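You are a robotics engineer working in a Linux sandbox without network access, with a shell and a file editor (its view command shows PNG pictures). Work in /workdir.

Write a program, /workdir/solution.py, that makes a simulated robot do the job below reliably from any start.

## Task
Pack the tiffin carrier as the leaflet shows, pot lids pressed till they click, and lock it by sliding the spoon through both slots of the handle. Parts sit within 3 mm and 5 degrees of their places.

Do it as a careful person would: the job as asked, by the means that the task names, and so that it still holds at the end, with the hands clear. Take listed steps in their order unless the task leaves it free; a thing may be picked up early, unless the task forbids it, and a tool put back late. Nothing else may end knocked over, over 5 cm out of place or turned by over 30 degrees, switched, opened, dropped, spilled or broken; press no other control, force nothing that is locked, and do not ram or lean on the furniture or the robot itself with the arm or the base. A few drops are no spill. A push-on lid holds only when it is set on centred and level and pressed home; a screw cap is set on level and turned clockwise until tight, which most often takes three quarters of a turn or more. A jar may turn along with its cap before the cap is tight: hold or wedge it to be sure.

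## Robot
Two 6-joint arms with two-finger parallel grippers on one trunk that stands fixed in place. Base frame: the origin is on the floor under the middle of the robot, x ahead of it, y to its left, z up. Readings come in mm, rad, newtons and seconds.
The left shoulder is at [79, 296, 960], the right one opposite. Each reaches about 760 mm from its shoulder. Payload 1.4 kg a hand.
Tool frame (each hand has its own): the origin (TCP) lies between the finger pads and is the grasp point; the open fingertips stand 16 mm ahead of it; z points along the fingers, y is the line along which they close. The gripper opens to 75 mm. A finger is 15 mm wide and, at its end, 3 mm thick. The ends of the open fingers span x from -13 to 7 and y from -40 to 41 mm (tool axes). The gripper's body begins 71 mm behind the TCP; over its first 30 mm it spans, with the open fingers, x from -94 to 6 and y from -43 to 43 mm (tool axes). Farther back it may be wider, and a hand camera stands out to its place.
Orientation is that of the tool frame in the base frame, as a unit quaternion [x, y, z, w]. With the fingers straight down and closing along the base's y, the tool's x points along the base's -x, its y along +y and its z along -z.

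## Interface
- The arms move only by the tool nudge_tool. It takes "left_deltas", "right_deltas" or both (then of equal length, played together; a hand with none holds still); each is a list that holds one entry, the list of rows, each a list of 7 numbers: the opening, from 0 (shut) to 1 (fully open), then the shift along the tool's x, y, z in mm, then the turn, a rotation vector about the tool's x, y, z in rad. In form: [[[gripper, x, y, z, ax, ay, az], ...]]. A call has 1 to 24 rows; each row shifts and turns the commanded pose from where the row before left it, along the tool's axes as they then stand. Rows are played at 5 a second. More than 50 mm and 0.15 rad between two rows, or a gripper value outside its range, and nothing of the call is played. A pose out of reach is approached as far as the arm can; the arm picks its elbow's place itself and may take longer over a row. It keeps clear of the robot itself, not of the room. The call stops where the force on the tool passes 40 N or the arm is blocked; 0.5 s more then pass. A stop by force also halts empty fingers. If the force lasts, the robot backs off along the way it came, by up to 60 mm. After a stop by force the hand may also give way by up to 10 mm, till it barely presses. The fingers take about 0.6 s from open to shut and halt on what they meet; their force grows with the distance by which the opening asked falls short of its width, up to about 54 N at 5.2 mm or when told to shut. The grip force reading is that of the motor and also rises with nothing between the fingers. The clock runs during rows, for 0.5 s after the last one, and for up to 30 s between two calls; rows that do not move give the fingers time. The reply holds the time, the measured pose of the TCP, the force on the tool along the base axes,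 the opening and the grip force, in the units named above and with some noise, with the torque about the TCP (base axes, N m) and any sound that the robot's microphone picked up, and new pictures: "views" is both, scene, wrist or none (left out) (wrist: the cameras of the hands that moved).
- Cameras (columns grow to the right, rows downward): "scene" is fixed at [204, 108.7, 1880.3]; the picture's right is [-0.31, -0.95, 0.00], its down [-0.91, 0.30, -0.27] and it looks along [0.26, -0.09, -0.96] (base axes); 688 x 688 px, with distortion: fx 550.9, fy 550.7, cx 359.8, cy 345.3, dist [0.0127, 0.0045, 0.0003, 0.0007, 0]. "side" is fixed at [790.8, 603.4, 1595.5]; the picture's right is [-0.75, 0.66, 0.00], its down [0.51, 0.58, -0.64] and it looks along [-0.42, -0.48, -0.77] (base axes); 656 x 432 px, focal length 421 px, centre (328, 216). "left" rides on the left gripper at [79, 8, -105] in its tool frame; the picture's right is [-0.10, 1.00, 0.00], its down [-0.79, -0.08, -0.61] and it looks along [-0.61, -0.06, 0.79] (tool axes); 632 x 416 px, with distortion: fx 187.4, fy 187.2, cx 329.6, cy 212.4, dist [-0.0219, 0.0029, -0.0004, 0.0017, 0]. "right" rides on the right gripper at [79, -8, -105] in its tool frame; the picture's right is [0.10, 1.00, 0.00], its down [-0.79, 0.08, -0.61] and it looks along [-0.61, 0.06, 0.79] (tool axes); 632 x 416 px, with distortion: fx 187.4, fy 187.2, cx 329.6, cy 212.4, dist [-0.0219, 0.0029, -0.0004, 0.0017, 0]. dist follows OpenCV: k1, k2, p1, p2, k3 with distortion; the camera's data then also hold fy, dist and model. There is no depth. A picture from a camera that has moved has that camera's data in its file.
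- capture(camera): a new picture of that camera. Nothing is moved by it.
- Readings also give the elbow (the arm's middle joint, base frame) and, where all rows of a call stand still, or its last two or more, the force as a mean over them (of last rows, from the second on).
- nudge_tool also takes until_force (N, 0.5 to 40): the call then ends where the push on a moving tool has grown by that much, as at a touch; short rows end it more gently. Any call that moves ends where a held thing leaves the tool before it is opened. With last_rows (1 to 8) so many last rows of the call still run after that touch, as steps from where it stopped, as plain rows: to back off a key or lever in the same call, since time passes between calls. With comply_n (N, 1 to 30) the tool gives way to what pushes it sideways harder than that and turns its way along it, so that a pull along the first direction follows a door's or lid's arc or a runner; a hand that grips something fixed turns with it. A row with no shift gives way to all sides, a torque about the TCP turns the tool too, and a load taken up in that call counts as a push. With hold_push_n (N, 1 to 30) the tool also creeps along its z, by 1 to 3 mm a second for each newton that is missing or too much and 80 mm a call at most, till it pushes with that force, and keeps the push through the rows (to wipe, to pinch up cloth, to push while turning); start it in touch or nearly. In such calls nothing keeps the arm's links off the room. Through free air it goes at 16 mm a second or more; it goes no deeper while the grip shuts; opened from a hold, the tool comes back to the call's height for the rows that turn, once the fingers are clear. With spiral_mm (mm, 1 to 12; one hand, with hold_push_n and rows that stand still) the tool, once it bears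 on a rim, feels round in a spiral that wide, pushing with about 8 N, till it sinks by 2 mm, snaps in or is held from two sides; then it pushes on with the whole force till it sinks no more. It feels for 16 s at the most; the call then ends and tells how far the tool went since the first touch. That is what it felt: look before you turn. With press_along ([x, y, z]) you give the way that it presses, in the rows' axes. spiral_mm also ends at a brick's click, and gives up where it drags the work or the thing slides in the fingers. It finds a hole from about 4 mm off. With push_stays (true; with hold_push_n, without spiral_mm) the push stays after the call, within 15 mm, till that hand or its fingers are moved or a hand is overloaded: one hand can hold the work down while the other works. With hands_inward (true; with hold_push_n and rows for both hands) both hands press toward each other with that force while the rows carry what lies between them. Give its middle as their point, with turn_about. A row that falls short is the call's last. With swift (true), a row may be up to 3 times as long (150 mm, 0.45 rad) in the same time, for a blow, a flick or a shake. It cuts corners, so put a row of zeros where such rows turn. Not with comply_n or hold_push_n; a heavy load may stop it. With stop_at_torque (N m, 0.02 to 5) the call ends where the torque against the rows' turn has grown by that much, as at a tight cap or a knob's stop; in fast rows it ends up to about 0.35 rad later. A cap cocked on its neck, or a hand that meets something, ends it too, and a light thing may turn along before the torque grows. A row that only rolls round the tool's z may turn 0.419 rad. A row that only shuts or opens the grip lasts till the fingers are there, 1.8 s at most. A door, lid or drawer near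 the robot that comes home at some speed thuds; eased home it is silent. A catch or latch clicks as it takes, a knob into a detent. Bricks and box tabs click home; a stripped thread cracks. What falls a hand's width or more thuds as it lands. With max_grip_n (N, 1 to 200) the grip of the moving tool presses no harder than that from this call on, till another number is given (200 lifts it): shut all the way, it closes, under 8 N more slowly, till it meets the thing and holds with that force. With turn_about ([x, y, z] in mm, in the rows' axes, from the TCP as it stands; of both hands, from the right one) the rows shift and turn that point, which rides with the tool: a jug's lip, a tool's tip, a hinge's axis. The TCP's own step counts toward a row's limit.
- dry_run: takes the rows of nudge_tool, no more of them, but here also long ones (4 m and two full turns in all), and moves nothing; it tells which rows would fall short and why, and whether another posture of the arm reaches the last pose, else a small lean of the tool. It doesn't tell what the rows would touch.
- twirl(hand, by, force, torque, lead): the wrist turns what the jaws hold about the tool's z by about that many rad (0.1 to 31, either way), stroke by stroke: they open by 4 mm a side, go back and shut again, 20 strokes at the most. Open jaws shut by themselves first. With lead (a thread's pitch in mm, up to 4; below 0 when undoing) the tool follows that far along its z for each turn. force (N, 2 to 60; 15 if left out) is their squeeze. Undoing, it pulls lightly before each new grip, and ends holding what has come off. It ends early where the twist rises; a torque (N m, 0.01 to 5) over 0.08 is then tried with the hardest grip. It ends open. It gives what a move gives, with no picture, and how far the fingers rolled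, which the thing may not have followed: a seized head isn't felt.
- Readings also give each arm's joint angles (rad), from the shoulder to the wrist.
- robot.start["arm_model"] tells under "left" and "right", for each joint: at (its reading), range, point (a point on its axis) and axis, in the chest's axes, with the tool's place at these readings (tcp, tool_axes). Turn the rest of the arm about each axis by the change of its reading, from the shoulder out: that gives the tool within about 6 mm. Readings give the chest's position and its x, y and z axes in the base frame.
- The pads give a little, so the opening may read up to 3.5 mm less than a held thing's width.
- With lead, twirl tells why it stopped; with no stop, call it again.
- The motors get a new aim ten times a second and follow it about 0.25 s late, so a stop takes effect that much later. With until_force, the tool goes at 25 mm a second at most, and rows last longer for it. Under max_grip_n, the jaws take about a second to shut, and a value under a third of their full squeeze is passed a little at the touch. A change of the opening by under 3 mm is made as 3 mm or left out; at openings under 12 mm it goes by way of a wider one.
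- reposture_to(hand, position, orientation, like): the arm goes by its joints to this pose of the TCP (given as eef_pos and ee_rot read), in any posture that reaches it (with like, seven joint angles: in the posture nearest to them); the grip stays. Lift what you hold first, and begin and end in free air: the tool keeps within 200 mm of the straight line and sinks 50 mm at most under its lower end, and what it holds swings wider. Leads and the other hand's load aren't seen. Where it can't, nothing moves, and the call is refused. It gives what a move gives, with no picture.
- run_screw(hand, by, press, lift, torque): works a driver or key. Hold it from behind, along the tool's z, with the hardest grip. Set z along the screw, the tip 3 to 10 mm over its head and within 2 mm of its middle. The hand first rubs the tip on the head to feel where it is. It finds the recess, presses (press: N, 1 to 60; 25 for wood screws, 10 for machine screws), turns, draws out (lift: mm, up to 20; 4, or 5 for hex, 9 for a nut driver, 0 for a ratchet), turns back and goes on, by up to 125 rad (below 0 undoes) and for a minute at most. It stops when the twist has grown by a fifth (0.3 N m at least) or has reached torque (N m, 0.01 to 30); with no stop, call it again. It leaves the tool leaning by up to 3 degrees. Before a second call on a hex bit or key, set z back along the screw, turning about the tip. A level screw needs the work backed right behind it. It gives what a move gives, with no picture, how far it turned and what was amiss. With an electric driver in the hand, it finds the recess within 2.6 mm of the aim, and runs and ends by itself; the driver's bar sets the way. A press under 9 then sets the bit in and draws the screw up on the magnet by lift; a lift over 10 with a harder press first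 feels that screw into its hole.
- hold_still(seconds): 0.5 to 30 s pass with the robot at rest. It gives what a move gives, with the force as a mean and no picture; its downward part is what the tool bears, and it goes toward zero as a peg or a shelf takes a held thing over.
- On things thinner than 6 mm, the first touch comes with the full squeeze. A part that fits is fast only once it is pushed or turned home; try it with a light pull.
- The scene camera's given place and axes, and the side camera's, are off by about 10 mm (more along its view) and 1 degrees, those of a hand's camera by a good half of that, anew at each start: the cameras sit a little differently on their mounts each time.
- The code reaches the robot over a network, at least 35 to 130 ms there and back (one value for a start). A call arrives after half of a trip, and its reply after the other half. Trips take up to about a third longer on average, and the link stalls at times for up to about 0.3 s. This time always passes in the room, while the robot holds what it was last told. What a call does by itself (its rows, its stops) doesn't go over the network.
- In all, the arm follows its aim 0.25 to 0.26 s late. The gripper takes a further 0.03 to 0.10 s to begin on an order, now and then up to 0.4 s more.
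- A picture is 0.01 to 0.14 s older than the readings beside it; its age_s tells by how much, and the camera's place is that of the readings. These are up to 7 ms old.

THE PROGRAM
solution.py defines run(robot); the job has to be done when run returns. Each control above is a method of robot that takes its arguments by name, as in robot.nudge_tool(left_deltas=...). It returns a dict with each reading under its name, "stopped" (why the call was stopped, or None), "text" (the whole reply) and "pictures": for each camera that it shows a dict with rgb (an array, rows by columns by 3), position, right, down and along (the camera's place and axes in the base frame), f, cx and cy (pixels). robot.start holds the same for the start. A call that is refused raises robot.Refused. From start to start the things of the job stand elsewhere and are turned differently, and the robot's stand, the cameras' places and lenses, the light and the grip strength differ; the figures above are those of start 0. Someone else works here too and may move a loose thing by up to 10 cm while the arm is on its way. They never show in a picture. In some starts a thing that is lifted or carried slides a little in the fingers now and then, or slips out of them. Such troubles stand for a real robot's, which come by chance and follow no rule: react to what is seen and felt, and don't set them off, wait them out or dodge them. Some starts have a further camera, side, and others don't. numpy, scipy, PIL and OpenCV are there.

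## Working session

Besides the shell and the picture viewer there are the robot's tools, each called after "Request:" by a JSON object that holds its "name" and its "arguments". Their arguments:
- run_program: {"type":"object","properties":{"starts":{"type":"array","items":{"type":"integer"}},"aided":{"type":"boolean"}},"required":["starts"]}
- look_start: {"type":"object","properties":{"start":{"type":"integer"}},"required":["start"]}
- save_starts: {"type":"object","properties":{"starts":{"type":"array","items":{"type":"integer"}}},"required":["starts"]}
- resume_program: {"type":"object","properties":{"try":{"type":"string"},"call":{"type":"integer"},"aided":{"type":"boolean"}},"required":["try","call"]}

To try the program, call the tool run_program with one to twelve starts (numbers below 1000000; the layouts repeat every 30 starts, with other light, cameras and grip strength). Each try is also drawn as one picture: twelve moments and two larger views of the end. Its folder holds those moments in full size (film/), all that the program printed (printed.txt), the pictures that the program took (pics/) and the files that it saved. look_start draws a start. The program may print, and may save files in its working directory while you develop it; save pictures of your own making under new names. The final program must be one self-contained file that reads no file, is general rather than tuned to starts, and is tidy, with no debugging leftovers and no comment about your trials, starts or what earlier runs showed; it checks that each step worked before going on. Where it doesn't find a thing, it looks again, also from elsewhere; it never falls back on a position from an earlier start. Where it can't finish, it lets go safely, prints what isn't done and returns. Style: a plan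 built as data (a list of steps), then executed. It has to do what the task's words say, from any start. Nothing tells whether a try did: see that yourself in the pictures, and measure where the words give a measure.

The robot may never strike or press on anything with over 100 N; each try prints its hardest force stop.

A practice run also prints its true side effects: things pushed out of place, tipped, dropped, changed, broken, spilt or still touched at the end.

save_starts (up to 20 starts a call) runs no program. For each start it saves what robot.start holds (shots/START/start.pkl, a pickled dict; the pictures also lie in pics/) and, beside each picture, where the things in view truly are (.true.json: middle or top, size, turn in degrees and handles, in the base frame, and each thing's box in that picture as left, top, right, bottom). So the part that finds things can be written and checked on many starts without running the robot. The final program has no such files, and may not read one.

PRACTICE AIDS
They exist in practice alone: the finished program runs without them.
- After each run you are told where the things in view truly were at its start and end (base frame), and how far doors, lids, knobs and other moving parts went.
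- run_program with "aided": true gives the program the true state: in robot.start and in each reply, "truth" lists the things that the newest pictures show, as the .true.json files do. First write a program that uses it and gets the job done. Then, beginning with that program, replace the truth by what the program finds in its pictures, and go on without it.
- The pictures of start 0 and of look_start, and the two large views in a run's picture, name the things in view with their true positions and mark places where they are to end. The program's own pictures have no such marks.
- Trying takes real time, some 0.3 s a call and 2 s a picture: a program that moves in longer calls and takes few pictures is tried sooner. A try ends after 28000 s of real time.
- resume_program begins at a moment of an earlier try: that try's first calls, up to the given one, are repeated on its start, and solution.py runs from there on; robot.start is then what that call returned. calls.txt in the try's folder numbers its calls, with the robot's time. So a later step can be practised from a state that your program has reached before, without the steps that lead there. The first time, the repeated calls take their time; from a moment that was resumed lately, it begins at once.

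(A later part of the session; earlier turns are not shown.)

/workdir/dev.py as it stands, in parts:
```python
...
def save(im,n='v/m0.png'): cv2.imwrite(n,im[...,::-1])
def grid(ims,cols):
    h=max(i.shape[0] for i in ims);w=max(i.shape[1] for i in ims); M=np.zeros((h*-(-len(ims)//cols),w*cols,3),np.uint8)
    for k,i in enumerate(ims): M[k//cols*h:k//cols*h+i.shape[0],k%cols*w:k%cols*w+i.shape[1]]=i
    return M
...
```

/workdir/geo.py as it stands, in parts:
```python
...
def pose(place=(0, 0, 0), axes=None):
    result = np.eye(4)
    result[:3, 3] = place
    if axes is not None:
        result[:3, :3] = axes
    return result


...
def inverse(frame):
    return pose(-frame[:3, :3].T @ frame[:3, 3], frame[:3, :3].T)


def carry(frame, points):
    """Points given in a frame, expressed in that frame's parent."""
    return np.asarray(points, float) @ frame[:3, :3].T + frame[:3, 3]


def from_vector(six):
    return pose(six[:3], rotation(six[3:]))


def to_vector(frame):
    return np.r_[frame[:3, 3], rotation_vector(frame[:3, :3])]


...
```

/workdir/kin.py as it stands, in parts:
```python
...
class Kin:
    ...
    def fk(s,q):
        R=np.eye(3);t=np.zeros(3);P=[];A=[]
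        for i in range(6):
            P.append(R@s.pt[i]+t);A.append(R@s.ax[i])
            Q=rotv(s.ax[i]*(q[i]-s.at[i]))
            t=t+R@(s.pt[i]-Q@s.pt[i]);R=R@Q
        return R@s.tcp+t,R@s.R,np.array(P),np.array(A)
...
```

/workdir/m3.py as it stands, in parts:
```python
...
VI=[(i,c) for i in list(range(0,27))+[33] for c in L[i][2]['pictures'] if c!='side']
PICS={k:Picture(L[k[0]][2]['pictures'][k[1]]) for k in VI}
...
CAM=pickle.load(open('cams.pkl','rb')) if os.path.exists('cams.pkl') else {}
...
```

View /workdir/start0/pics/000_scene.png

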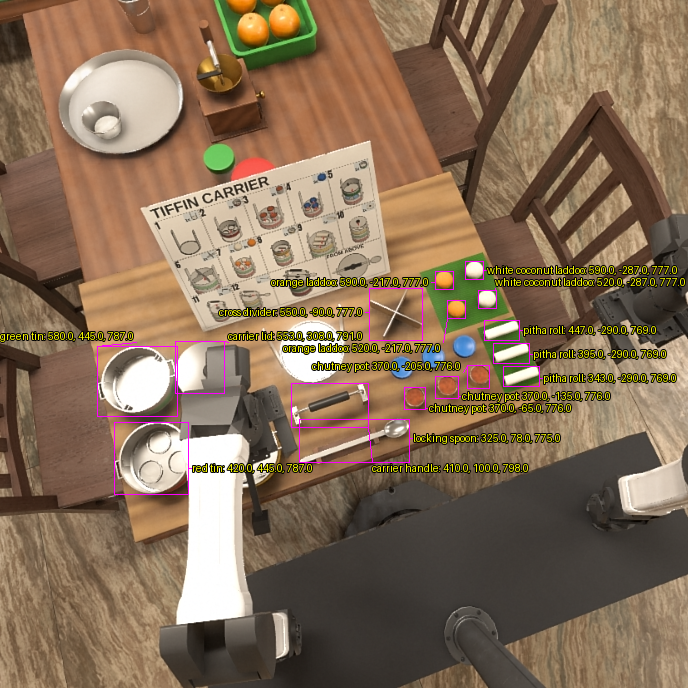

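```bash
cd /workdir && export OMP_NUM_THREADS=1 && cat mont.py && cat runs/005_start2/printed.txt | cut -c1-200 | head -50 && python3 -c "
import pickle
L=pickle.load(open('runs/005_start2/log.pkl','rb'))
for k,v in L[0][2].items():
    if k not in('pictures','truth','text'): print(k,v)
print(L[0][2]['truth'][:2])
print({k:(v if k!='rgb' else v.shape) for k,v in L[0][2]['pictures']['left'].items()})
print(L[3][2]['text'])
"
```

```text
import sys,pickle
from PIL import Image,ImageDraw
# mont.py run i,j,k  [cols] [scale]
run=sys.argv[1]; L=pickle.load(open(f'runs/{run}/log.pkl','rb'))
ids=sys.argv[2].split(','); cols=int(sys.argv[3]) if len(sys.argv)>3 else 2; sc=float(sys.argv[4]) if len(sys.argv)>4 else 1.5
ims=[]
for i in ids:
    i,_,c=i.partition(':'); P=L[int(i)][2]['pictures']; c=c or [k for k in P if k in('left','right')][0]
    im=Image.fromarray(P[c]['rgb']); im=im.resize((int(im.width*sc),int(im.height*sc)),Image.BICUBIC); ImageDraw.Draw(im).text((5,5),i,fill='cyan'); ims.append(im)
w=max(i.width for i in ims);h=max(i.height for i in ims)
M=Image.new('RGB',(w*cols,h*((len(ims)+cols-1)//cols)))
for k,im in enumerate(ims): M.paste(im,((k%cols)*w,(k//cols)*h))
M.save(sys.argv[5] if len(sys.argv)>5 else 'v/m0.png')
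1  left t 2.0 cmd [ 300  300 1000] err [-1.5  1.4 -1.8] rot [0.1 0.  0. ] F [-0.8, -0.2, -0.3] gap 75.0 0.1  
2  right t 3.5 cmd [ 380 -200 1020] err [-0.1 -0.8 -0.1] rot [-0.2  0.1 -0.3] F [2.4, 0.9, 2.2] gap 75.0 0.0  
3  right t 5.0 cmd [ 450  -80 1030] err [-2.9  0.7  0.6] rot [0.  0.2 0.2] F [-3.1, -1.5, -1.8] gap 75.0 0.0  
4  right t 6.1 cmd [ 500  -50 1010] err [ 1.5 -1.   0.9] rot [ 0.2 -0.4 -0.1] F [-4.7, -2.1, -1.8] gap 75.0 0.2  
5  right t 7.8 cmd [ 470  -50 1000] err [ 1.   1.  -0.4] rot [ 0. -0.  0.] F [4.1, 2.5, 0.7] gap 75.0 0.1  
6  right t 10.4 cmd [ 480 -150 1000] err [1.1 0.9 0.4] rot [ 0.  -0.2 -0.3] F [-3.3, 0.2, -1.6] gap 75.0 0.1  
7  right t 11.5 cmd [ 500 -170  960] err [-0.5 -0.1 -0.6] rot [-0.4 -0.1 -0.1] F [-4.1, 0.7, -2.0] gap 75.0 0.0  
8  right t 12.7 cmd [ 490 -160  900] err [-0.9 -1.3 -0.1] rot [-0.1  0.   0.2] F [2.7, -0.3, -0.1] gap 75.0 0.0  
9  right t 14.1 cmd [ 440 -200  900] err [-1.7 -1.2 -1.9] rot [0.1 0.1 0.2] F [2.9, 0.1, 0.2] gap 75.0 0.2  
10  right t 15.4 cmd [ 360 -150  860] err [-0.2 -0.8 -2.1] rot [-0.1  0.1 -0.1] F [2.1, -0.3, -0.8] gap 75.0 0.1  
11  right t 16.6 cmd [ 360 -145  820] err [ 0.4  0.5 -1.4] rot [-0.2  0.1 -0.1] F [-0.9, 0.0, 0.6] gap 75.0 0.2  
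12  right t 18.3 cmd [ 360 -145  870] err [-0.3 -1.6  0.2] rot [ 0.1 -0.4  0.2] F [-2.7, -1.1, -0.5] gap 75.0 0.1  
13  right t 20.0 cmd [ 370 -110  860] err [-2.  -0.2  0.1] rot [-0.   0.1  0.2] F [-2.5, -2.6, 0.0] gap 75.0 0.1  
14  right t 21.6 cmd [ 330 -110  860] err [ 0.4 -0.1 -1. ] rot [0.  0.1 0. ] F [-2.5, -1.2, -0.7] gap 75.0 0.1  
15  right t 22.9 cmd [ 330 -215  830] err [0.5 0.4 0.1] rot [-0.2  0.1 -0.1] F [0.7, 0.1, -0.8] gap 75.0 0.1  
16  right t 24.6 cmd [ 370 -285  810] err [-0.8  0.8 -0.3] rot [-0.2  0.3 -0.3] F [-0.8, -0.6, -0.2] gap 75.0 0.1  
17  right t 26.3 cmd [ 370 -440  830] err [-2.4  1.7 -2.1] rot [ 0.  -0.2 -0.1] F [-2.3, 1.0, -0.9] gap 75.0 0.1  
18  right t 27.8 cmd [ 500 -400  840] err [-1.9  0.4 -1.6] rot [-0.4 -0.1  0.1] F [-4.6, 1.5, -0.2] gap 75.0 0.1  
19  right t 29.2 cmd [ 500 -240  840] err [ 0.   0.2 -3.5] rot [ 0.1 -0.1  0.1] F [-1.6, -0.2, 0.2] gap 75.0 0.0  
20  right t 30.9 cmd [ 350 -250  950] err [-0.3  1.7 -3.2] rot [-0.1 -0.1  0. ] F [2.4, 0.9, 0.1] gap 75.0 0.0  
21  left t 32.6 cmd [380 295 850] err [ 0.5 -1.9  0.2] rot [ 0.1  0.  -0.2] F [-2.6, 1.3, 0.4] gap 75.0 0.1  
22  left t 33.9 cmd [400 295 850] err [-0.1  0.2  0.8] rot [0.  0.1 0. ] F [3.8, -0.1, -1.4] gap 75.0 0.0  
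23  left t 35.3 cmd [540 295 850] err [-0.6  0.1 -0.9] rot [ 0.1 -0.3  0.1] F [-4.7, 0.3, 0.4] gap 75.0 0.1  
24  left t 36.8 cmd [510 150 850] err [1.4 1.1 1. ] rot [ 0.3 -0.2  0.3] F [0.6, 0.1, 0.6] gap 75.0 0.1  
25  left t 38.3 cmd [360 130 850] err [ 1.3  3.  -0.7] rot [ 0.2  0.1 -0.3] F [2.2, -0.9, -0.1] gap 75.0 0.1  
26  left t 39.5 cmd [330 100 950] err [-1.1  4.2 -4.3] rot [ 0.2  0.1 -0.3] F [0.2, -0.4, -1.1] gap 75.0 0.0  
27  right t 41.0 cmd [ 350 -100 1000] err [-1.7  0.2  2.4] rot [ 0.2 -0.2  0. ] F [-3.3, -0.3, -1.9] gap 75.0 0.0  
28  left t 44.3 cmd [ 350   60 1030] err [-0.5  0.9 -0.6] rot [0.  0.2 0.2] F [1.6, 0.2, 1.6] gap 75.0 0.1  
29  right t 47.6 cmd [ 350 -130 1000] err [-1.4 -0.9 -0.9] rot [-0.2  0.  -0.4] F [-1.0, -0.8, -0.1] gap 75.0 0.0  
31  right t 49.2 cmd [ 350 -130 1000] err [-0.9 -0.5  0.2] rot [ 0.   0.  -0.2] F [-1.2, -1.6, -0.5] gap 0.0 37.7  
33  left t 52.9 cmd [ 300  300 1000] err [ 0.   0.4 -0.8] rot [-0.1 -0.1 -0.5] F [-1.4, -0.4, -1.0] gap 75.0 0.1  
34  right t 55.8 cmd [ 480 -200  950] err [-1.7  0.7  0.2] rot [-0.  -0.1  0.1] F [0.3, 0.2, 0.8] gap 75.0 0.0  
35 f right t 56.6 cmd [ 481. -200.  950.] err [-1.8  0.3  0. ] rot [ 0.  -0.1  0. ] F [-1.1, 0.3, 1.1] gap 75.0 0.1  
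36 f right t 57.5 cmd [ 482. -200.  950.] err [-0.5  0.5  0.4] rot [ 0.1 -0.2 -0.1] F [-1.7, -0.7, -0.5] gap 75.0 0.0  
37 f right t 58.4 cmd [ 483. -200.  950.] err [-0.7  0.6 -0.3] rot [ 0.  -0.1  0. ] F [-1.5, -0.5, -0.3] gap 75.0 0.0  
38 f right t 59.2 cmd [ 484. -200.  950.] err [ 0.4  1.  -0.1] rot [ 0.1 -0.2  0.1] F [-1.4, 0.4, -0.3] gap 75.0 0.0  
39 f right t 60.1 cmd [ 486. -200.  950.] err [-0.4  1.1 -0.5] rot [ 0.1 -0.2  0.1] F [-2.5, -0.2, -0.4] gap 75.0 0.0  
40 f right t 60.9 cmd [ 488. -200.  950.] err [-0.2  0.2  0.2] rot [ 0.1 -0.2 -0.1] F [-1.5, 0.2, 0.0] gap 75.0 0.1  
41 f right t 61.8 cmd [ 487. -200.  950.] err [0.6 0.8 0.4] rot [ 0.1 -0.2 -0.1] F [-0.1, -0.8, 0.5] gap 75.0 0.1  
42 f right t 62.6 cmd [ 486. -200.  950.] err [0.9 0.7 0.4] rot [ 0.  -0.2  0. ] F [3.5, 0.3, 0.2] gap 75.0 0.0  
43 f right t 63.5 cmd [ 485. -200.  950.] err [ 0.7  0.4 -0.3] rot [ 0.1 -0.1 -0.1] F [1.3, 1.4, 1.2] gap 75.0 0.1  
44 f right t 64.4 cmd [ 484. -200.  950.] err [ 0.3 -0.2 -0.7] rot [ 0.  -0.  -0.1] F [2.3, 0.7, 0.3] gap 75.0 0.1  
45 f right t 65.3 cmd [ 483. -200.  950.] err [ 0.2  0.3 -0.5] rot [ 0. -0.  0.] F [1.9, 0.2, 0.3] gap 75.0 0.1  
46 f right t 66.2 cmd [ 482. -200.  950.] err [-0.7 -0.2 -1.6] rot [-0.   0.1  0. ] F [2.1, 0.9, -0.1] gap 75.0 0.0  
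47 f right t 67.0 cmd [ 481. -200.  950.] err [-0.8  0.  -2.2] rot [-0.  -0.   0.1] F [1.7, 0.1, 0.9] gap 75.0 0.0  
48 f right t 67.9 cmd [ 480. -200.  950.] err [-0.7 -0.6 -1.8] rot [ 0. -0.  0.] F [2.0, 0.8, 0.8] gap 75.0 0.1  
49 f right t 68.7 cmd [ 480. -199.  950.] err [-0.9 -0.7 -1.8] rot [ 0. -0.  0.] F [0.9, 0.0, -0.6] gap 75.0 0.1  
50 f right t 69.6 cmd [ 480. -198.  950.] err [-1.1 -0.6 -1.8] rot [ 0. -0.  0.] F [0.8, -0.3, -0.3] gap 75.0 0.1  
51 f right t 70.6 cmd [ 480. -197.  950.] err [-0.5 -0.2 -0.9] rot [-0.  -0.1  0.1] F [0.5, -0.2, -0.1] gap 75.0 0.1  
52 f right t 71.5 cmd [ 480. -196.  950.] err [-0.7 -0.3 -0.9] rot [-0.  -0.1  0.1] F [-1.5, -1.0, 0.0] gap 75.0 0.0  
stopped None
time_s 0.0
left_eef_pos [266.2, 60.0, 1006.2]
left_ee_rot [0.001, 1.0, -0.003, 0.0]
left_wrist_force [-0.5, 0.5, 0.2]
left_ft_torque [0.01, -0.03, 0.0]
left_finger_gap 75.0
left_finger_force 0.1
left_joint angles [0.763, 0.293, 0.0, 1.384, 1.461, 1.567, 0.761]
left_elbow [130.0, 233.9, 1212.9]
right_eef_pos [286.4, -171.3, 1027.3]
right_ee_rot [-0.001, 1.0, 0.002, 0.0]
right_wrist_force [0.1, 0.5, 0.3]
right_ft_torque [0.01, 0.0, -0.03]
right_finger_gap 75.0
right_finger_force 0.0
right_joint angles [0.442, 0.117, 0.0, 1.513, 1.51, 1.567, 0.44]
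right_elbow [105.9, -278.2, 1222.1]
chest position [-0.0, 0.0, 960.1]
chest axes [[1.0, 0.0, 0.0], [0.0, 1.0, 0.0], [0.0, 0.0, 1.0]]
arm_model {'left': {'at': [0.76253, 0.29269, 0.0, 1.38457, 1.46154, 1.56643, 0.76061], 'range': [[-2.58309, 3.01942], [-1.53589, 2.05949], [0.0, 0.0], [0.03491, 3.05433], [-1.53589, 1.53589], [0.03491, 3.10669], [-2.05949, 2.05949]], 'point': [[60.0, 300.0, -40.9], [74.4, 286.2, 0.0], [74.4, 286.2, 0.0], [129.5, 233.6, 252.8], [310.3, 60.9, 286.4], [339.0, 33.5, 212.6], [310.4, 60.6, 177.1]], 'axis': [[0.0, 0.0, -1.0], [0.6907, 0.7231, 0.0], [0.0, 0.0, 0.0], [0.6907, 0.7231, 0.0], [0.6907, 0.7231, 0.0], [0.7231, -0.6907, 0.003], [0.0008, 0.0052, 1.0]], 'slides': [False, False, False, False, False, False, False], 'tcp': [266.3, 60.0, 46.2], 'tool_axes': [[-1.0, 0.002, 0.0008], [0.0019, 1.0, -0.0052], [-0.0008, -0.0052, -1.0]]}, 'right': {'at': [0.44227, 0.11694, 0.0, 1.51372, 1.50901, 1.56713, 0.4407], 'range': [[-2.58309, 3.01942], [-1.53589, 2.05949], [0.0, 0.0], [0.03491, 3.05433], [-1.53589, 1.53589], [0.03491, 3.10669], [-2.05949, 2.05949]], 'point': [[60.0, -300.0, -40.9], [78.1, -291.4, 0.0], [78.1, -291.4, 0.0], [105.9, -278.2, 262.2], [330.2, -172.0, 307.4], [366.0, -155.1, 233.5], [330.3, -171.8, 198.1]], 'axis': [[0.0, 0.0, 1.0], [-0.428, 0.9038, 0.0], [0.0, 0.0, 0.0], [-0.428, 0.9038, 0.0], [-0.428, 0.9038, 0.0], [-0.9038, -0.428, -0.0018], [0.0001, 0.004, -1.0]], 'slides': [False, False, False, False, False, False, False], 'tcp': [286.4, -171.4, 67.1], 'tool_axes': [[-1.0, -0.0016, -0.0001], [-0.0016, 1.0, 0.004], [0.0001, 0.004, -1.0]]}}
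[{'name': 'red tin', 'centre': [370.0, 295.0, 787.0], 'size': [152.0, 132.0, 56.0], 'yaw': -90.0, 'tilt': 0, 'foot_top_z': [759.0, 815.0]}, {'name': 'chutney pot', 'centre': [320.0, -215.0, 776.0], 'size': [40.0, 40.0, 35.0], 'yaw': 0.0, 'tilt': 0, 'foot_top_z': [759.0, 794.0]}]
{'position': array([ 186.6,   67.3, 1110.1]), 'right': array([ 0.0994,  0.995 , -0.0049]), 'down': array([ 0.7873, -0.0757,  0.6118]), 'along': array([ 0.6085, -0.0646, -0.791 ]), 'f': 187.4, 'cx': 329.6, 'cy': 212.4, 'fy': 187.2, 'dist': array([-0.0219,  0.0029, -0.0004,  0.0017,  0.    ]), 'model': 'radial', 'age_s': 0.039, 'rgb': (416, 632, 3)}
time_s: 5.0
left_eef_pos: [298.6, 301.4, 998.1]
left_ee_rot: [0.0, 1.0, 0.002, 0.0]
left_wrist_force: [-0.3, 0.5, 0.0]
left_ft_torque: [0.03, 0.0, 0.02]
left_finger_gap: 75.0
left_finger_force: 0.0
left_joint angles: [-0.003, 0.042, 0.0, 1.712, 1.389, 1.574, -0.003]
left_elbow: [91.0, 300.0, 1224.1]
right_eef_pos: [447.1, -79.3, 1030.6]
right_ee_rot: [-0.169, 0.952, 0.046, 0.253]
right_wrist_force: [-3.1, -1.5, -1.8]
right_ft_torque: [-0.01, 0.0, 0.02]
right_finger_gap: 75.0
right_finger_force: 0.0
right_joint angles: [0.536, 0.387, 0.0, 1.196, 1.045, 1.66, 0.161]
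right_elbow: [163.2, -238.9, 1203.9]
right joints allow a turn about the tool's z of: [1.92, -2.269]
chest position: [-0.0, 0.0, 960.1]
chest axes: [[1.0, 0.0, 0.0], [0.0, 1.0, 0.0], [0.0, 0.0, 1.0]]
```

```bash
cd /workdir && export OMP_NUM_THREADS=1 && python3 mont.py 005_start2 21,23,25,24 2 1.4 v/m0.png && python3 mont.py 005_start2 5,7,8,11 2 1.4 v/m1.png
```

```text
(no output)
```

View /workdir/v/m0.png

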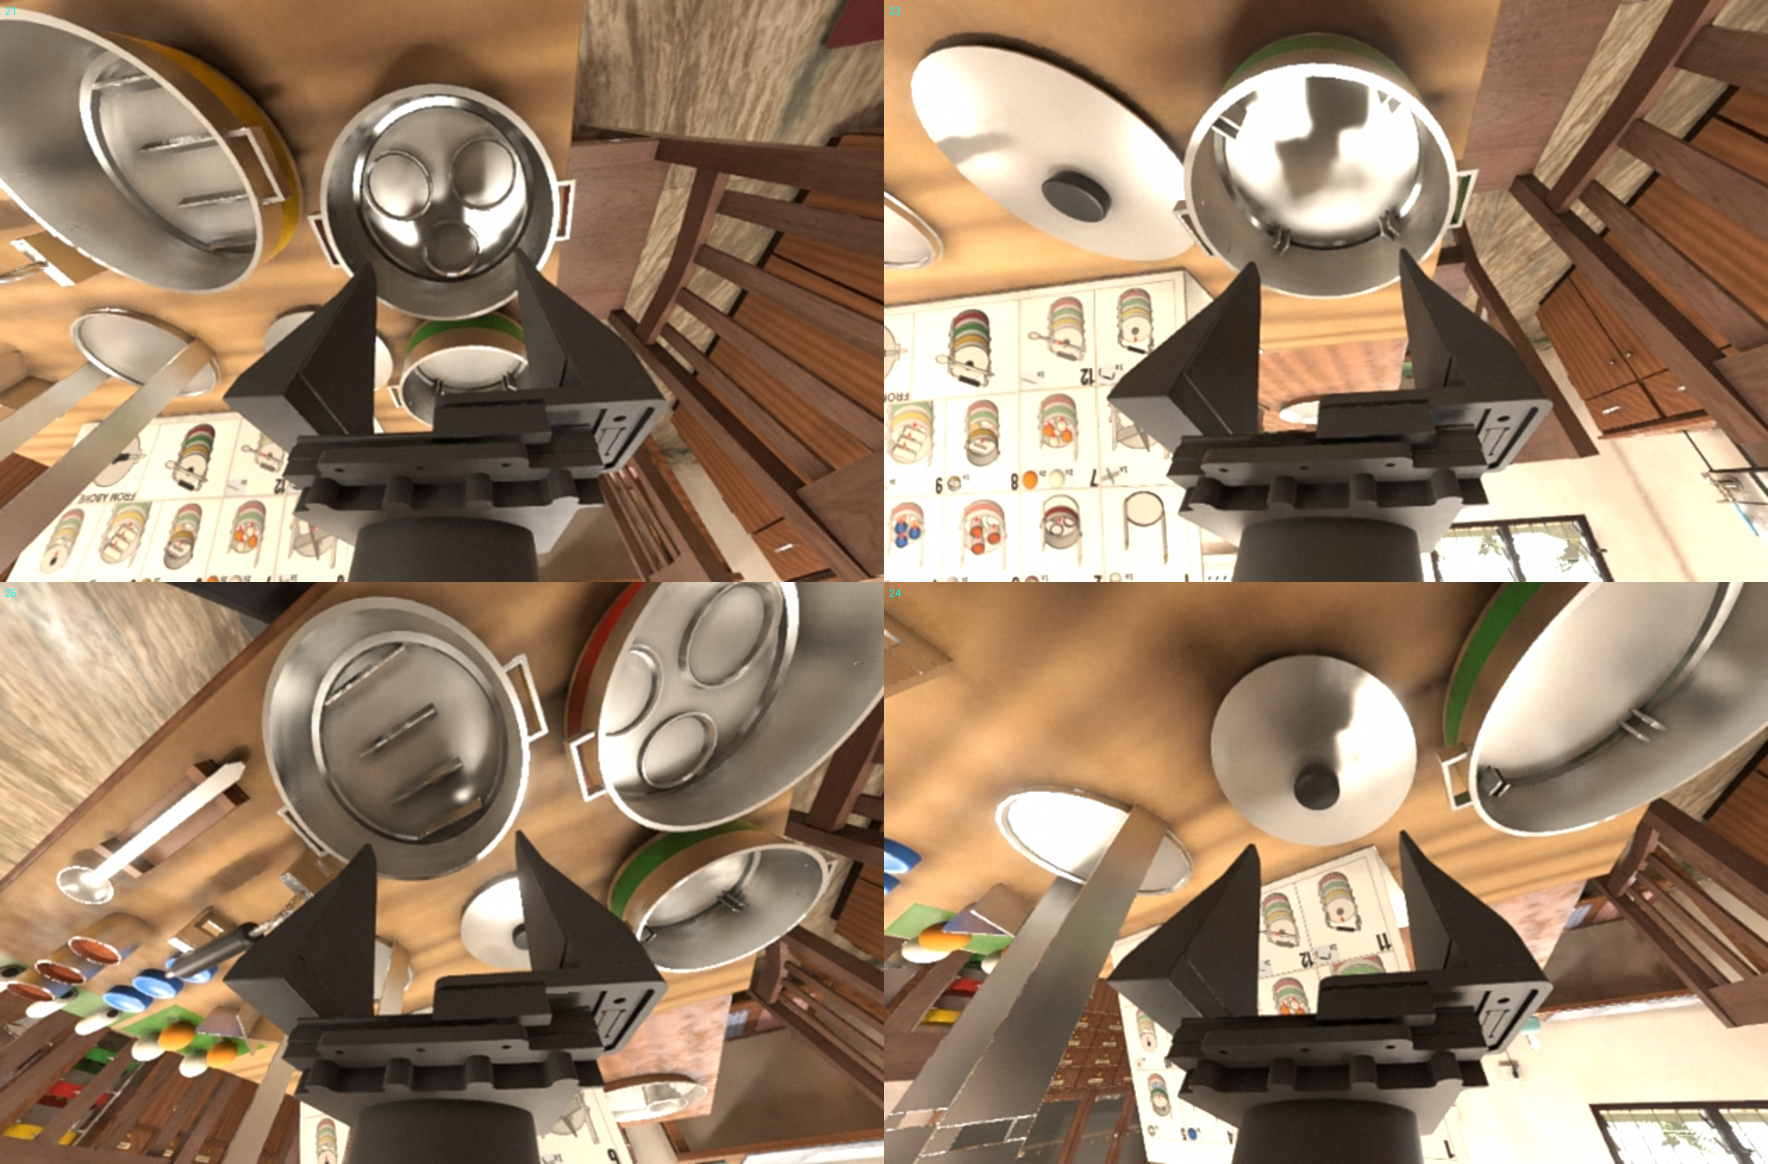

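View /workdir/v/m1.png

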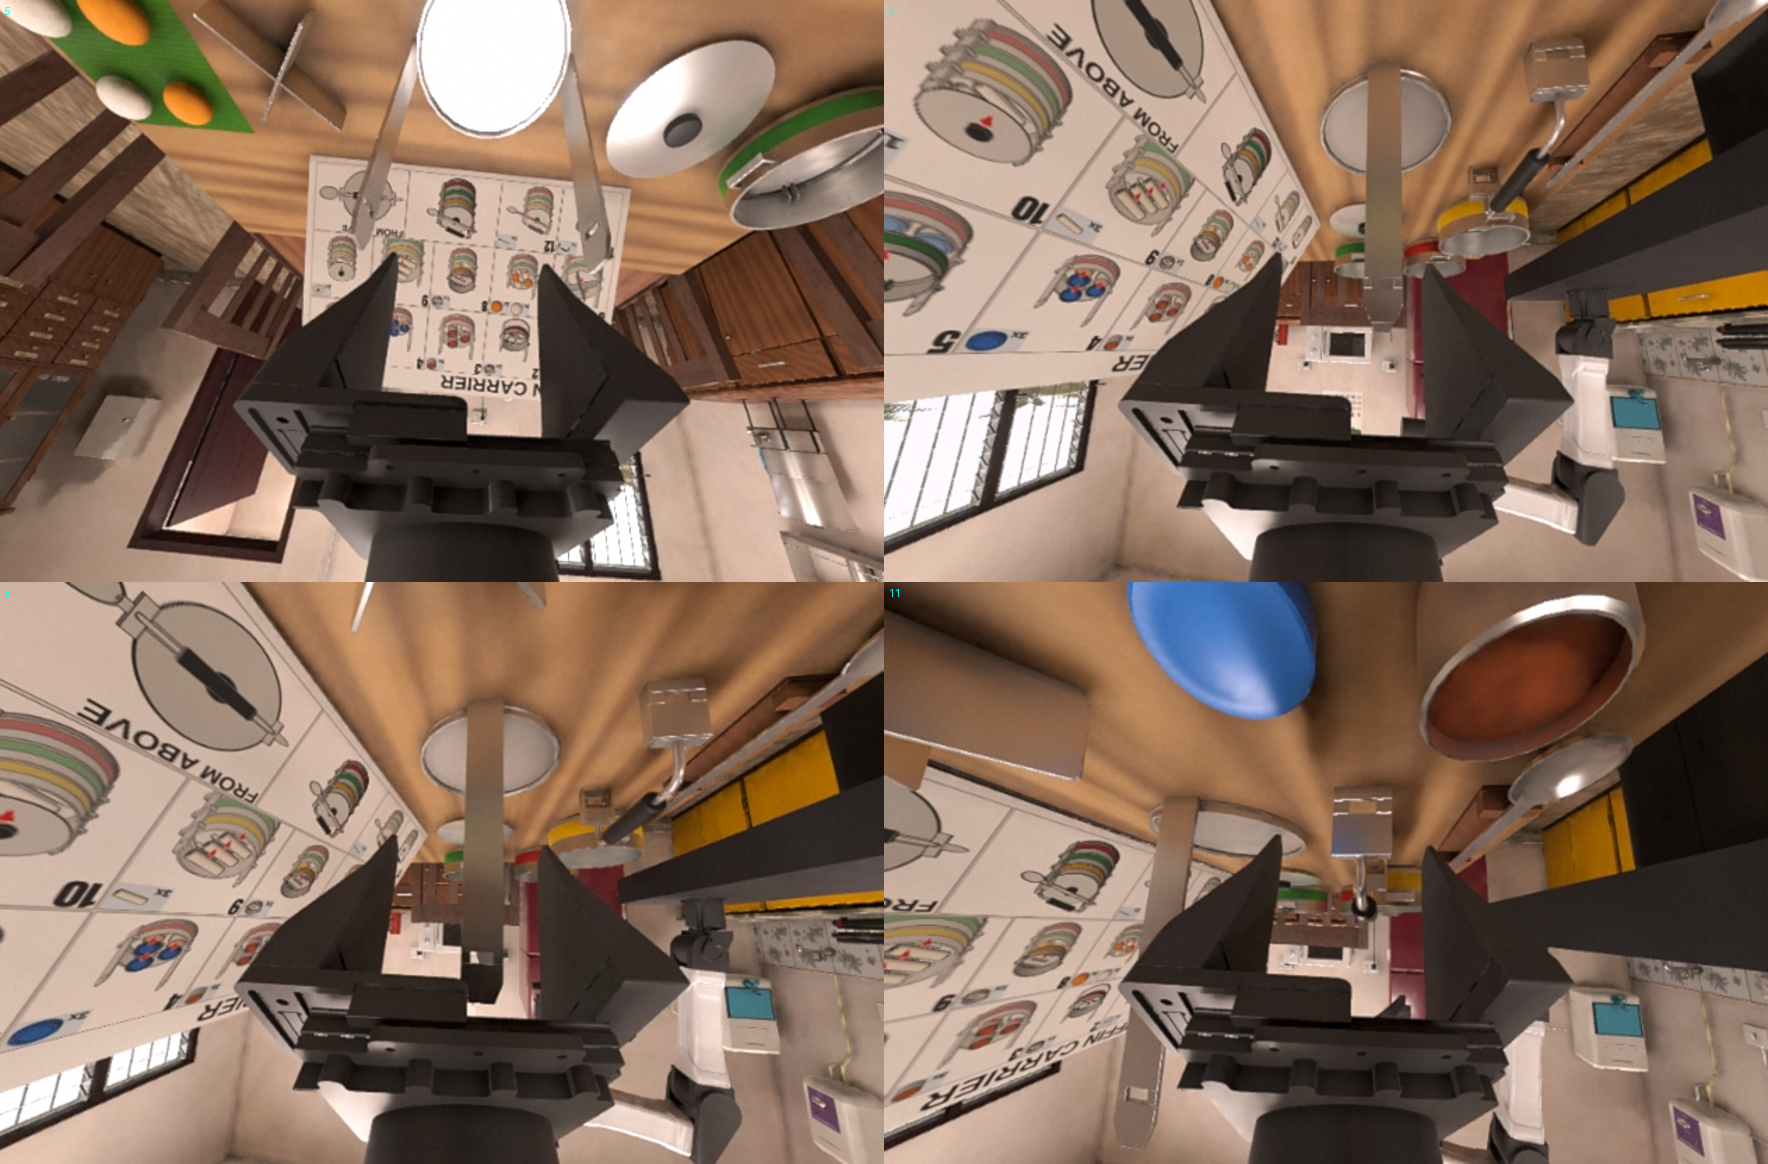

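```bash
cd /workdir && export OMP_NUM_THREADS=1 && cat > a1.py <<'EOF'
from m3 import *
from kin import Kin
from scipy.optimize import least_squares
S=L[0][2]
for h in('right','left'):
    K=Kin(S['arm_model'][h],np.array([0,0,960.]))
    keys=[k for k in VI if k[1]==h]
    def qof(k):
        r=L[k[0]][2]; return np.array(r[h+'_joint angles'])[K.idx]
    def fkT(q):
        p,R,P,A=K.fk(q); return pose(p,R),P,A
    mounts=[to_vector(inverse(fkT(qof(k))[0])@PICS[k].read_pose) for k in keys]
    print(h,'mount',np.mean(mounts,0),np.std(mounts,0))
    M0=from_vector(np.mean(mounts,0))
    def grav(q):
        T,P,A=fkT(q); pts=[(P[1]+P[2])/2,(P[2]+P[3])/2,P[3],carry(T,[-44,0,-110])]; ms=[1.0,0.9,0.5,0.9]; first=[2,3,4,6]
        tau=np.zeros(6)
        for p,m,f in zip(pts,ms,first):
            for j in range(f): tau[j]+=A[j]@np.cross(p-P[j],[0,0,-9.81*m])/1000
        return tau
    for mode in range(4):
        def res(x):
            o=[]
            for k in keys:
                q=qof(k); dq=x[:6].copy()
                if mode>=1: dq+=x[12:18]*grav(q)
                if mode>=2: dq+=x[18:24]*(q-K.at)
                B=from_vector(x[24:30]) if mode>=3 else np.eye(4)
                T0=fkT(q)[0]; T=B@fkT(q+dq)[0]
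                C=T@inverse(T0)@PICS[k].read_pose@from_vector(x[6:12])
                e=to_vector(inverse(C)@CAM[k]); o.append(np.r_[e[:3],np.degrees(e[3:])*4])
            return np.r_[np.concatenate(o),x[:6]/.03,x[6:9]/6,x[9:12]/.012,x[12:18]/.02,x[18:24]/.02,x[24:27]/3,x[27:30]/.005]
        s=least_squares(res,np.zeros(30),loss='soft_l1',x_scale='jac'); r=s.fun[:-30].reshape(-1,6)
        print(mode,'rms',np.sqrt((r**2).mean(0))/[1,1,1,4,4,4],'dq',np.degrees(s.x[:6]),'mnt',s.x[6:9],np.degrees(s.x[9:12]),'sag',np.degrees(s.x[12:18]),'gain',s.x[18:24]*100,s.x[24:27],np.degrees(s.x[27:30]))
        if mode==1:
            for k,e in zip(keys,r): print('  ',k,e/[1,1,1,4,4,4],grav(qof(k)))
EOF
python3 a1.py
```

```text
right mount [  80.09   -7.86 -104.66   -0.53   -0.48    1.42] [0.24 0.25 0.22 0.   0.   0.  ]
0 rms [1.77 1.61 0.86 0.23 0.19 0.13] dq [ 0.03  1.51 -1.72  2.21  1.27  0.99] mnt [-3.53  9.19  7.17] [ 1.01 -0.44 -0.04] sag [0. 0. 0. 0. 0. 0.] gain [0. 0. 0. 0. 0. 0.] [0. 0. 0.] [0. 0. 0.]
1 rms [1.76 1.35 1.01 0.18 0.16 0.13] dq [ 0.08  2.09 -2.33  2.22  1.07  0.95] mnt [-3.91  9.36  7.21] [ 0.85 -0.63 -0.1 ] sag [-0.   -0.07  0.13  0.35  1.22 -0.  ] gain [0. 0. 0. 0. 0. 0.] [0. 0. 0.] [0. 0. 0.]
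   (0, 'right') [ 0.05 -0.86  0.04 -0.23 -0.06 -0.03] [0.   5.35 4.51 0.   0.   0.  ]
   (2, 'right') [ 1.41 -0.74  0.54  0.02 -0.09 -0.11] [0.   5.62 4.91 0.39 0.01 0.  ]
   (3, 'right') [-0.68  0.13  0.32  0.15  0.15 -0.12] [ 0.    7.76  5.02  0.56 -0.04  0.  ]
   (4, 'right') [ 0.37  0.9   0.71  0.2   0.02 -0.23] [0.   9.4  4.97 0.58 0.   0.  ]
   (5, 'right') [-2.3   1.12  3.44  0.53 -0.02 -0.12] [ 0.    8.94  4.97  0.49 -0.13  0.  ]
   (6, 'right') [ 0.04  0.28  0.22  0.07 -0.   -0.01] [0.   8.08 4.93 0.4  0.22 0.  ]
   (7, 'right') [-0.74  0.49  0.29  0.   -0.11  0.17] [0.   8.55 4.85 0.27 0.32 0.  ]
   (8, 'right') [-1.18 -0.24  0.14 -0.01 -0.04  0.21] [0.   8.37 4.7  0.29 0.32 0.  ]
   (9, 'right') [-0.22 -1.09 -0.18  0.02 -0.07  0.01] [0.   6.81 4.73 0.38 0.18 0.  ]
   (10, 'right') [-0.27 -1.99 -1.23  0.05 -0.03 -0.1 ] [0.   5.68 4.28 0.3  0.21 0.  ]
   (11, 'right') [-0.31 -0.79 -0.04  0.01  0.12 -0.07] [0.   5.49 3.61 0.39 0.3  0.  ]
   (12, 'right') [-1.49 -2.42 -1.82 -0.17 -0.13 -0.08] [0.   5.93 4.48 0.33 0.09 0.  ]
   (13, 'right') [-1.97  0.9  -0.74  0.11 -0.03  0.05] [ 0.    8.38  4.34 -0.    0.    0.  ]
   (14, 'right') [-1.46  0.81 -0.04 -0.03 -0.2  -0.09] [ 0.    7.38  4.22  0.   -0.    0.  ]
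   (15, 'right') [ 0.56 -0.4  -0.5  -0.14 -0.16  0.01] [ 0.    6.44  3.85 -0.   -0.   -0.  ]
   (16, 'right') [ 1.63 -1.81  0.08 -0.23  0.1   0.19] [ 0.    4.68  3.75  0.57 -0.02  0.  ]
   (17, 'right') [ 4.3   1.55  0.41 -0.25  0.16  0.28] [0.   7.74 4.05 0.01 0.   0.  ]
   (18, 'right') [4.05 2.97 0.48 0.17 0.3  0.11] [0.   9.74 4.62 0.2  0.02 0.  ]
   (19, 'right') [ 2.32  2.2  -1.22  0.16  0.48 -0.04] [ 0.    9.62  4.6   0.2  -0.01  0.  ]
   (20, 'right') [ 0.77 -0.2  -0.03 -0.2  -0.14  0.07] [ 0.    6.38  4.55  0.   -0.   -0.  ]
2 rms [0.93 0.95 0.77 0.21 0.17 0.26] dq [-0.08  1.17 -1.78  2.35  1.1   0.84] mnt [-3.43  8.8   6.53] [ 0.93 -0.57 -0.1 ] sag [ 0.    0.13 -0.04  0.49  0.23 -0.  ] gain [-1.56 -2.56  0.23  0.52 -0.72 -0.34] [0. 0. 0.] [0. 0. 0.]
3 rms [0.73 0.31 0.59 0.1  0.14 0.11] dq [-0.04  0.24 -0.46  2.28  0.9   0.99] mnt [-2.68  7.03  7.47] [ 0.67 -0.71 -0.14] sag [ 0.   -0.    0.06  0.82  0.38 -0.  ] gain [-0.09  0.2   0.17  0.42 -1.31  0.05] [ 9.18 -0.45 -0.63] [-0.08 -0.11  0.15]
left mount [  79.74    6.72 -103.93   -0.5    -0.55    1.6 ] [0.23 0.22 0.24 0.   0.   0.  ]
0 rms [2.47 1.06 0.71 0.24 0.12 0.1 ] dq [ 0.24  1.21 -1.18  3.36  0.88 -1.4 ] mnt [10.66 12.66 11.14] [-0.72  0.04  0.09] sag [0. 0. 0. 0. 0. 0.] gain [0. 0. 0. 0. 0. 0.] [0. 0. 0.] [0. 0. 0.]
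1 rms [2.47 1.13 0.86 0.16 0.11 0.1 ] dq [ 0.27  0.76 -0.67  3.32  0.85 -1.36] mnt [10.89 12.97 11.59] [-0.69  0.07  0.12] sag [-0.    0.05 -0.1   0.41 -0.   -0.  ] gain [0. 0. 0. 0. 0. 0.] [0. 0. 0.] [0. 0. 0.]
   (0, 'left') [ 0.49  0.25  0.01  0.02 -0.03  0.05] [0.   6.64 4.54 0.   0.   0.  ]
   (1, 'left') [-0.61  1.29  0.1   0.05  0.1  -0.05] [ 0.    4.86  4.57  0.   -0.   -0.  ]
   (21, 'left') [-0.12  0.56 -1.07 -0.31  0.14 -0.19] [ 0.    7.34  4.15 -0.   -0.   -0.  ]
   (22, 'left') [-1.69 -2.18  1.63  0.09 -0.05 -0.07] [ 0.    6.03  4.37  0.39 -0.   -0.  ]
   (23, 'left') [-2.88  0.81  0.89  0.09  0.05 -0.01] [ 0.   9.6  4.8  0.4 -0.  -0. ]
   (24, 'left') [ 2.87 -0.38  0.45  0.24 -0.16 -0.  ] [ 0.    9.51  4.8   0.39  0.   -0.  ]
   (25, 'left') [ 3.81 -1.04 -1.17 -0.18  0.09  0.2 ] [ 0.    7.97  4.22 -0.01 -0.    0.  ]
   (26, 'left') [ 4.36 -1.22 -0.67 -0.14  0.03  0.04] [ 0.    7.44  4.56 -0.01 -0.    0.  ]
   (33, 'left') [-1.09  1.17  0.16 -0.03 -0.21  0.06] [ 0.    4.89  4.57  0.    0.   -0.  ]
2 rms [1.68 0.95 0.61 0.18 0.16 0.2 ] dq [-0.14  0.77 -0.73  3.44  0.78 -1.84] mnt [11.59  9.77  9.71] [-0.49  0.12  0.19] sag [ 0.    0.14 -0.31  0.48 -0.   -0.  ] gain [-1.62 -2.12 -0.26 -0.44  0.01 -1.58] [0. 0. 0.] [0. 0. 0.]
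3 rms [0.57 0.57 0.3  0.08 0.12 0.13] dq [ 0.41  0.43  0.74  2.72  0.94 -1.15] mnt [10.89  3.99  5.27] [-0.54 -0.01  0.01] sag [ 0.    0.01 -0.21  1.42 -0.   -0.  ] gain [-0.15 -0.19 -0.2   0.38  0.01 -0.23] [10.24  1.4   1.8 ] [ 0.11  0.12 -0.15]
```

```bash
cd /workdir && export OMP_NUM_THREADS=1 && cat > t.py <<'EOF'
import pickle,json,numpy as np,cv2
from dev import grid,save
ims=[]
for n in range(30):
    S=pickle.load(open(f'shots/{n}/start.pkl','rb')); T=json.load(open(f'shots/{n}/pics/000_scene.true.json'))
    T=T if isinstance(T,list) else T[list(T)[0]]
    H=[t for t in T if t['name']=='carrier handle']; p=S['pictures']['scene']
    print(n,H[0]['centre'][:2] if H else None,np.round(p['position']),np.round(p['along'],2),round(p['f']),p['rgb'].shape[:2],S['pictures']['left']['rgb'].shape[:2],round(S['pictures']['left']['f']),np.round(S['left_eef_pos']),np.round(S['right_eef_pos']))
    if n%2==1 and len(ims)<12: ims.append(cv2.resize(p['rgb'],(400,int(400*p['rgb'].shape[0]/p['rgb'].shape[1])),interpolation=cv2.INTER_AREA))
save(grid(ims,4))
EOF
python3 t.py
```

```text
Traceback (most recent call last):
  File "/workdir/t.py", line 7, in <module>
    H=[t for t in T if t['name']=='carrier handle']; p=S['pictures']['scene']
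                  ^
TypeError: 'float' object is not iterable
```

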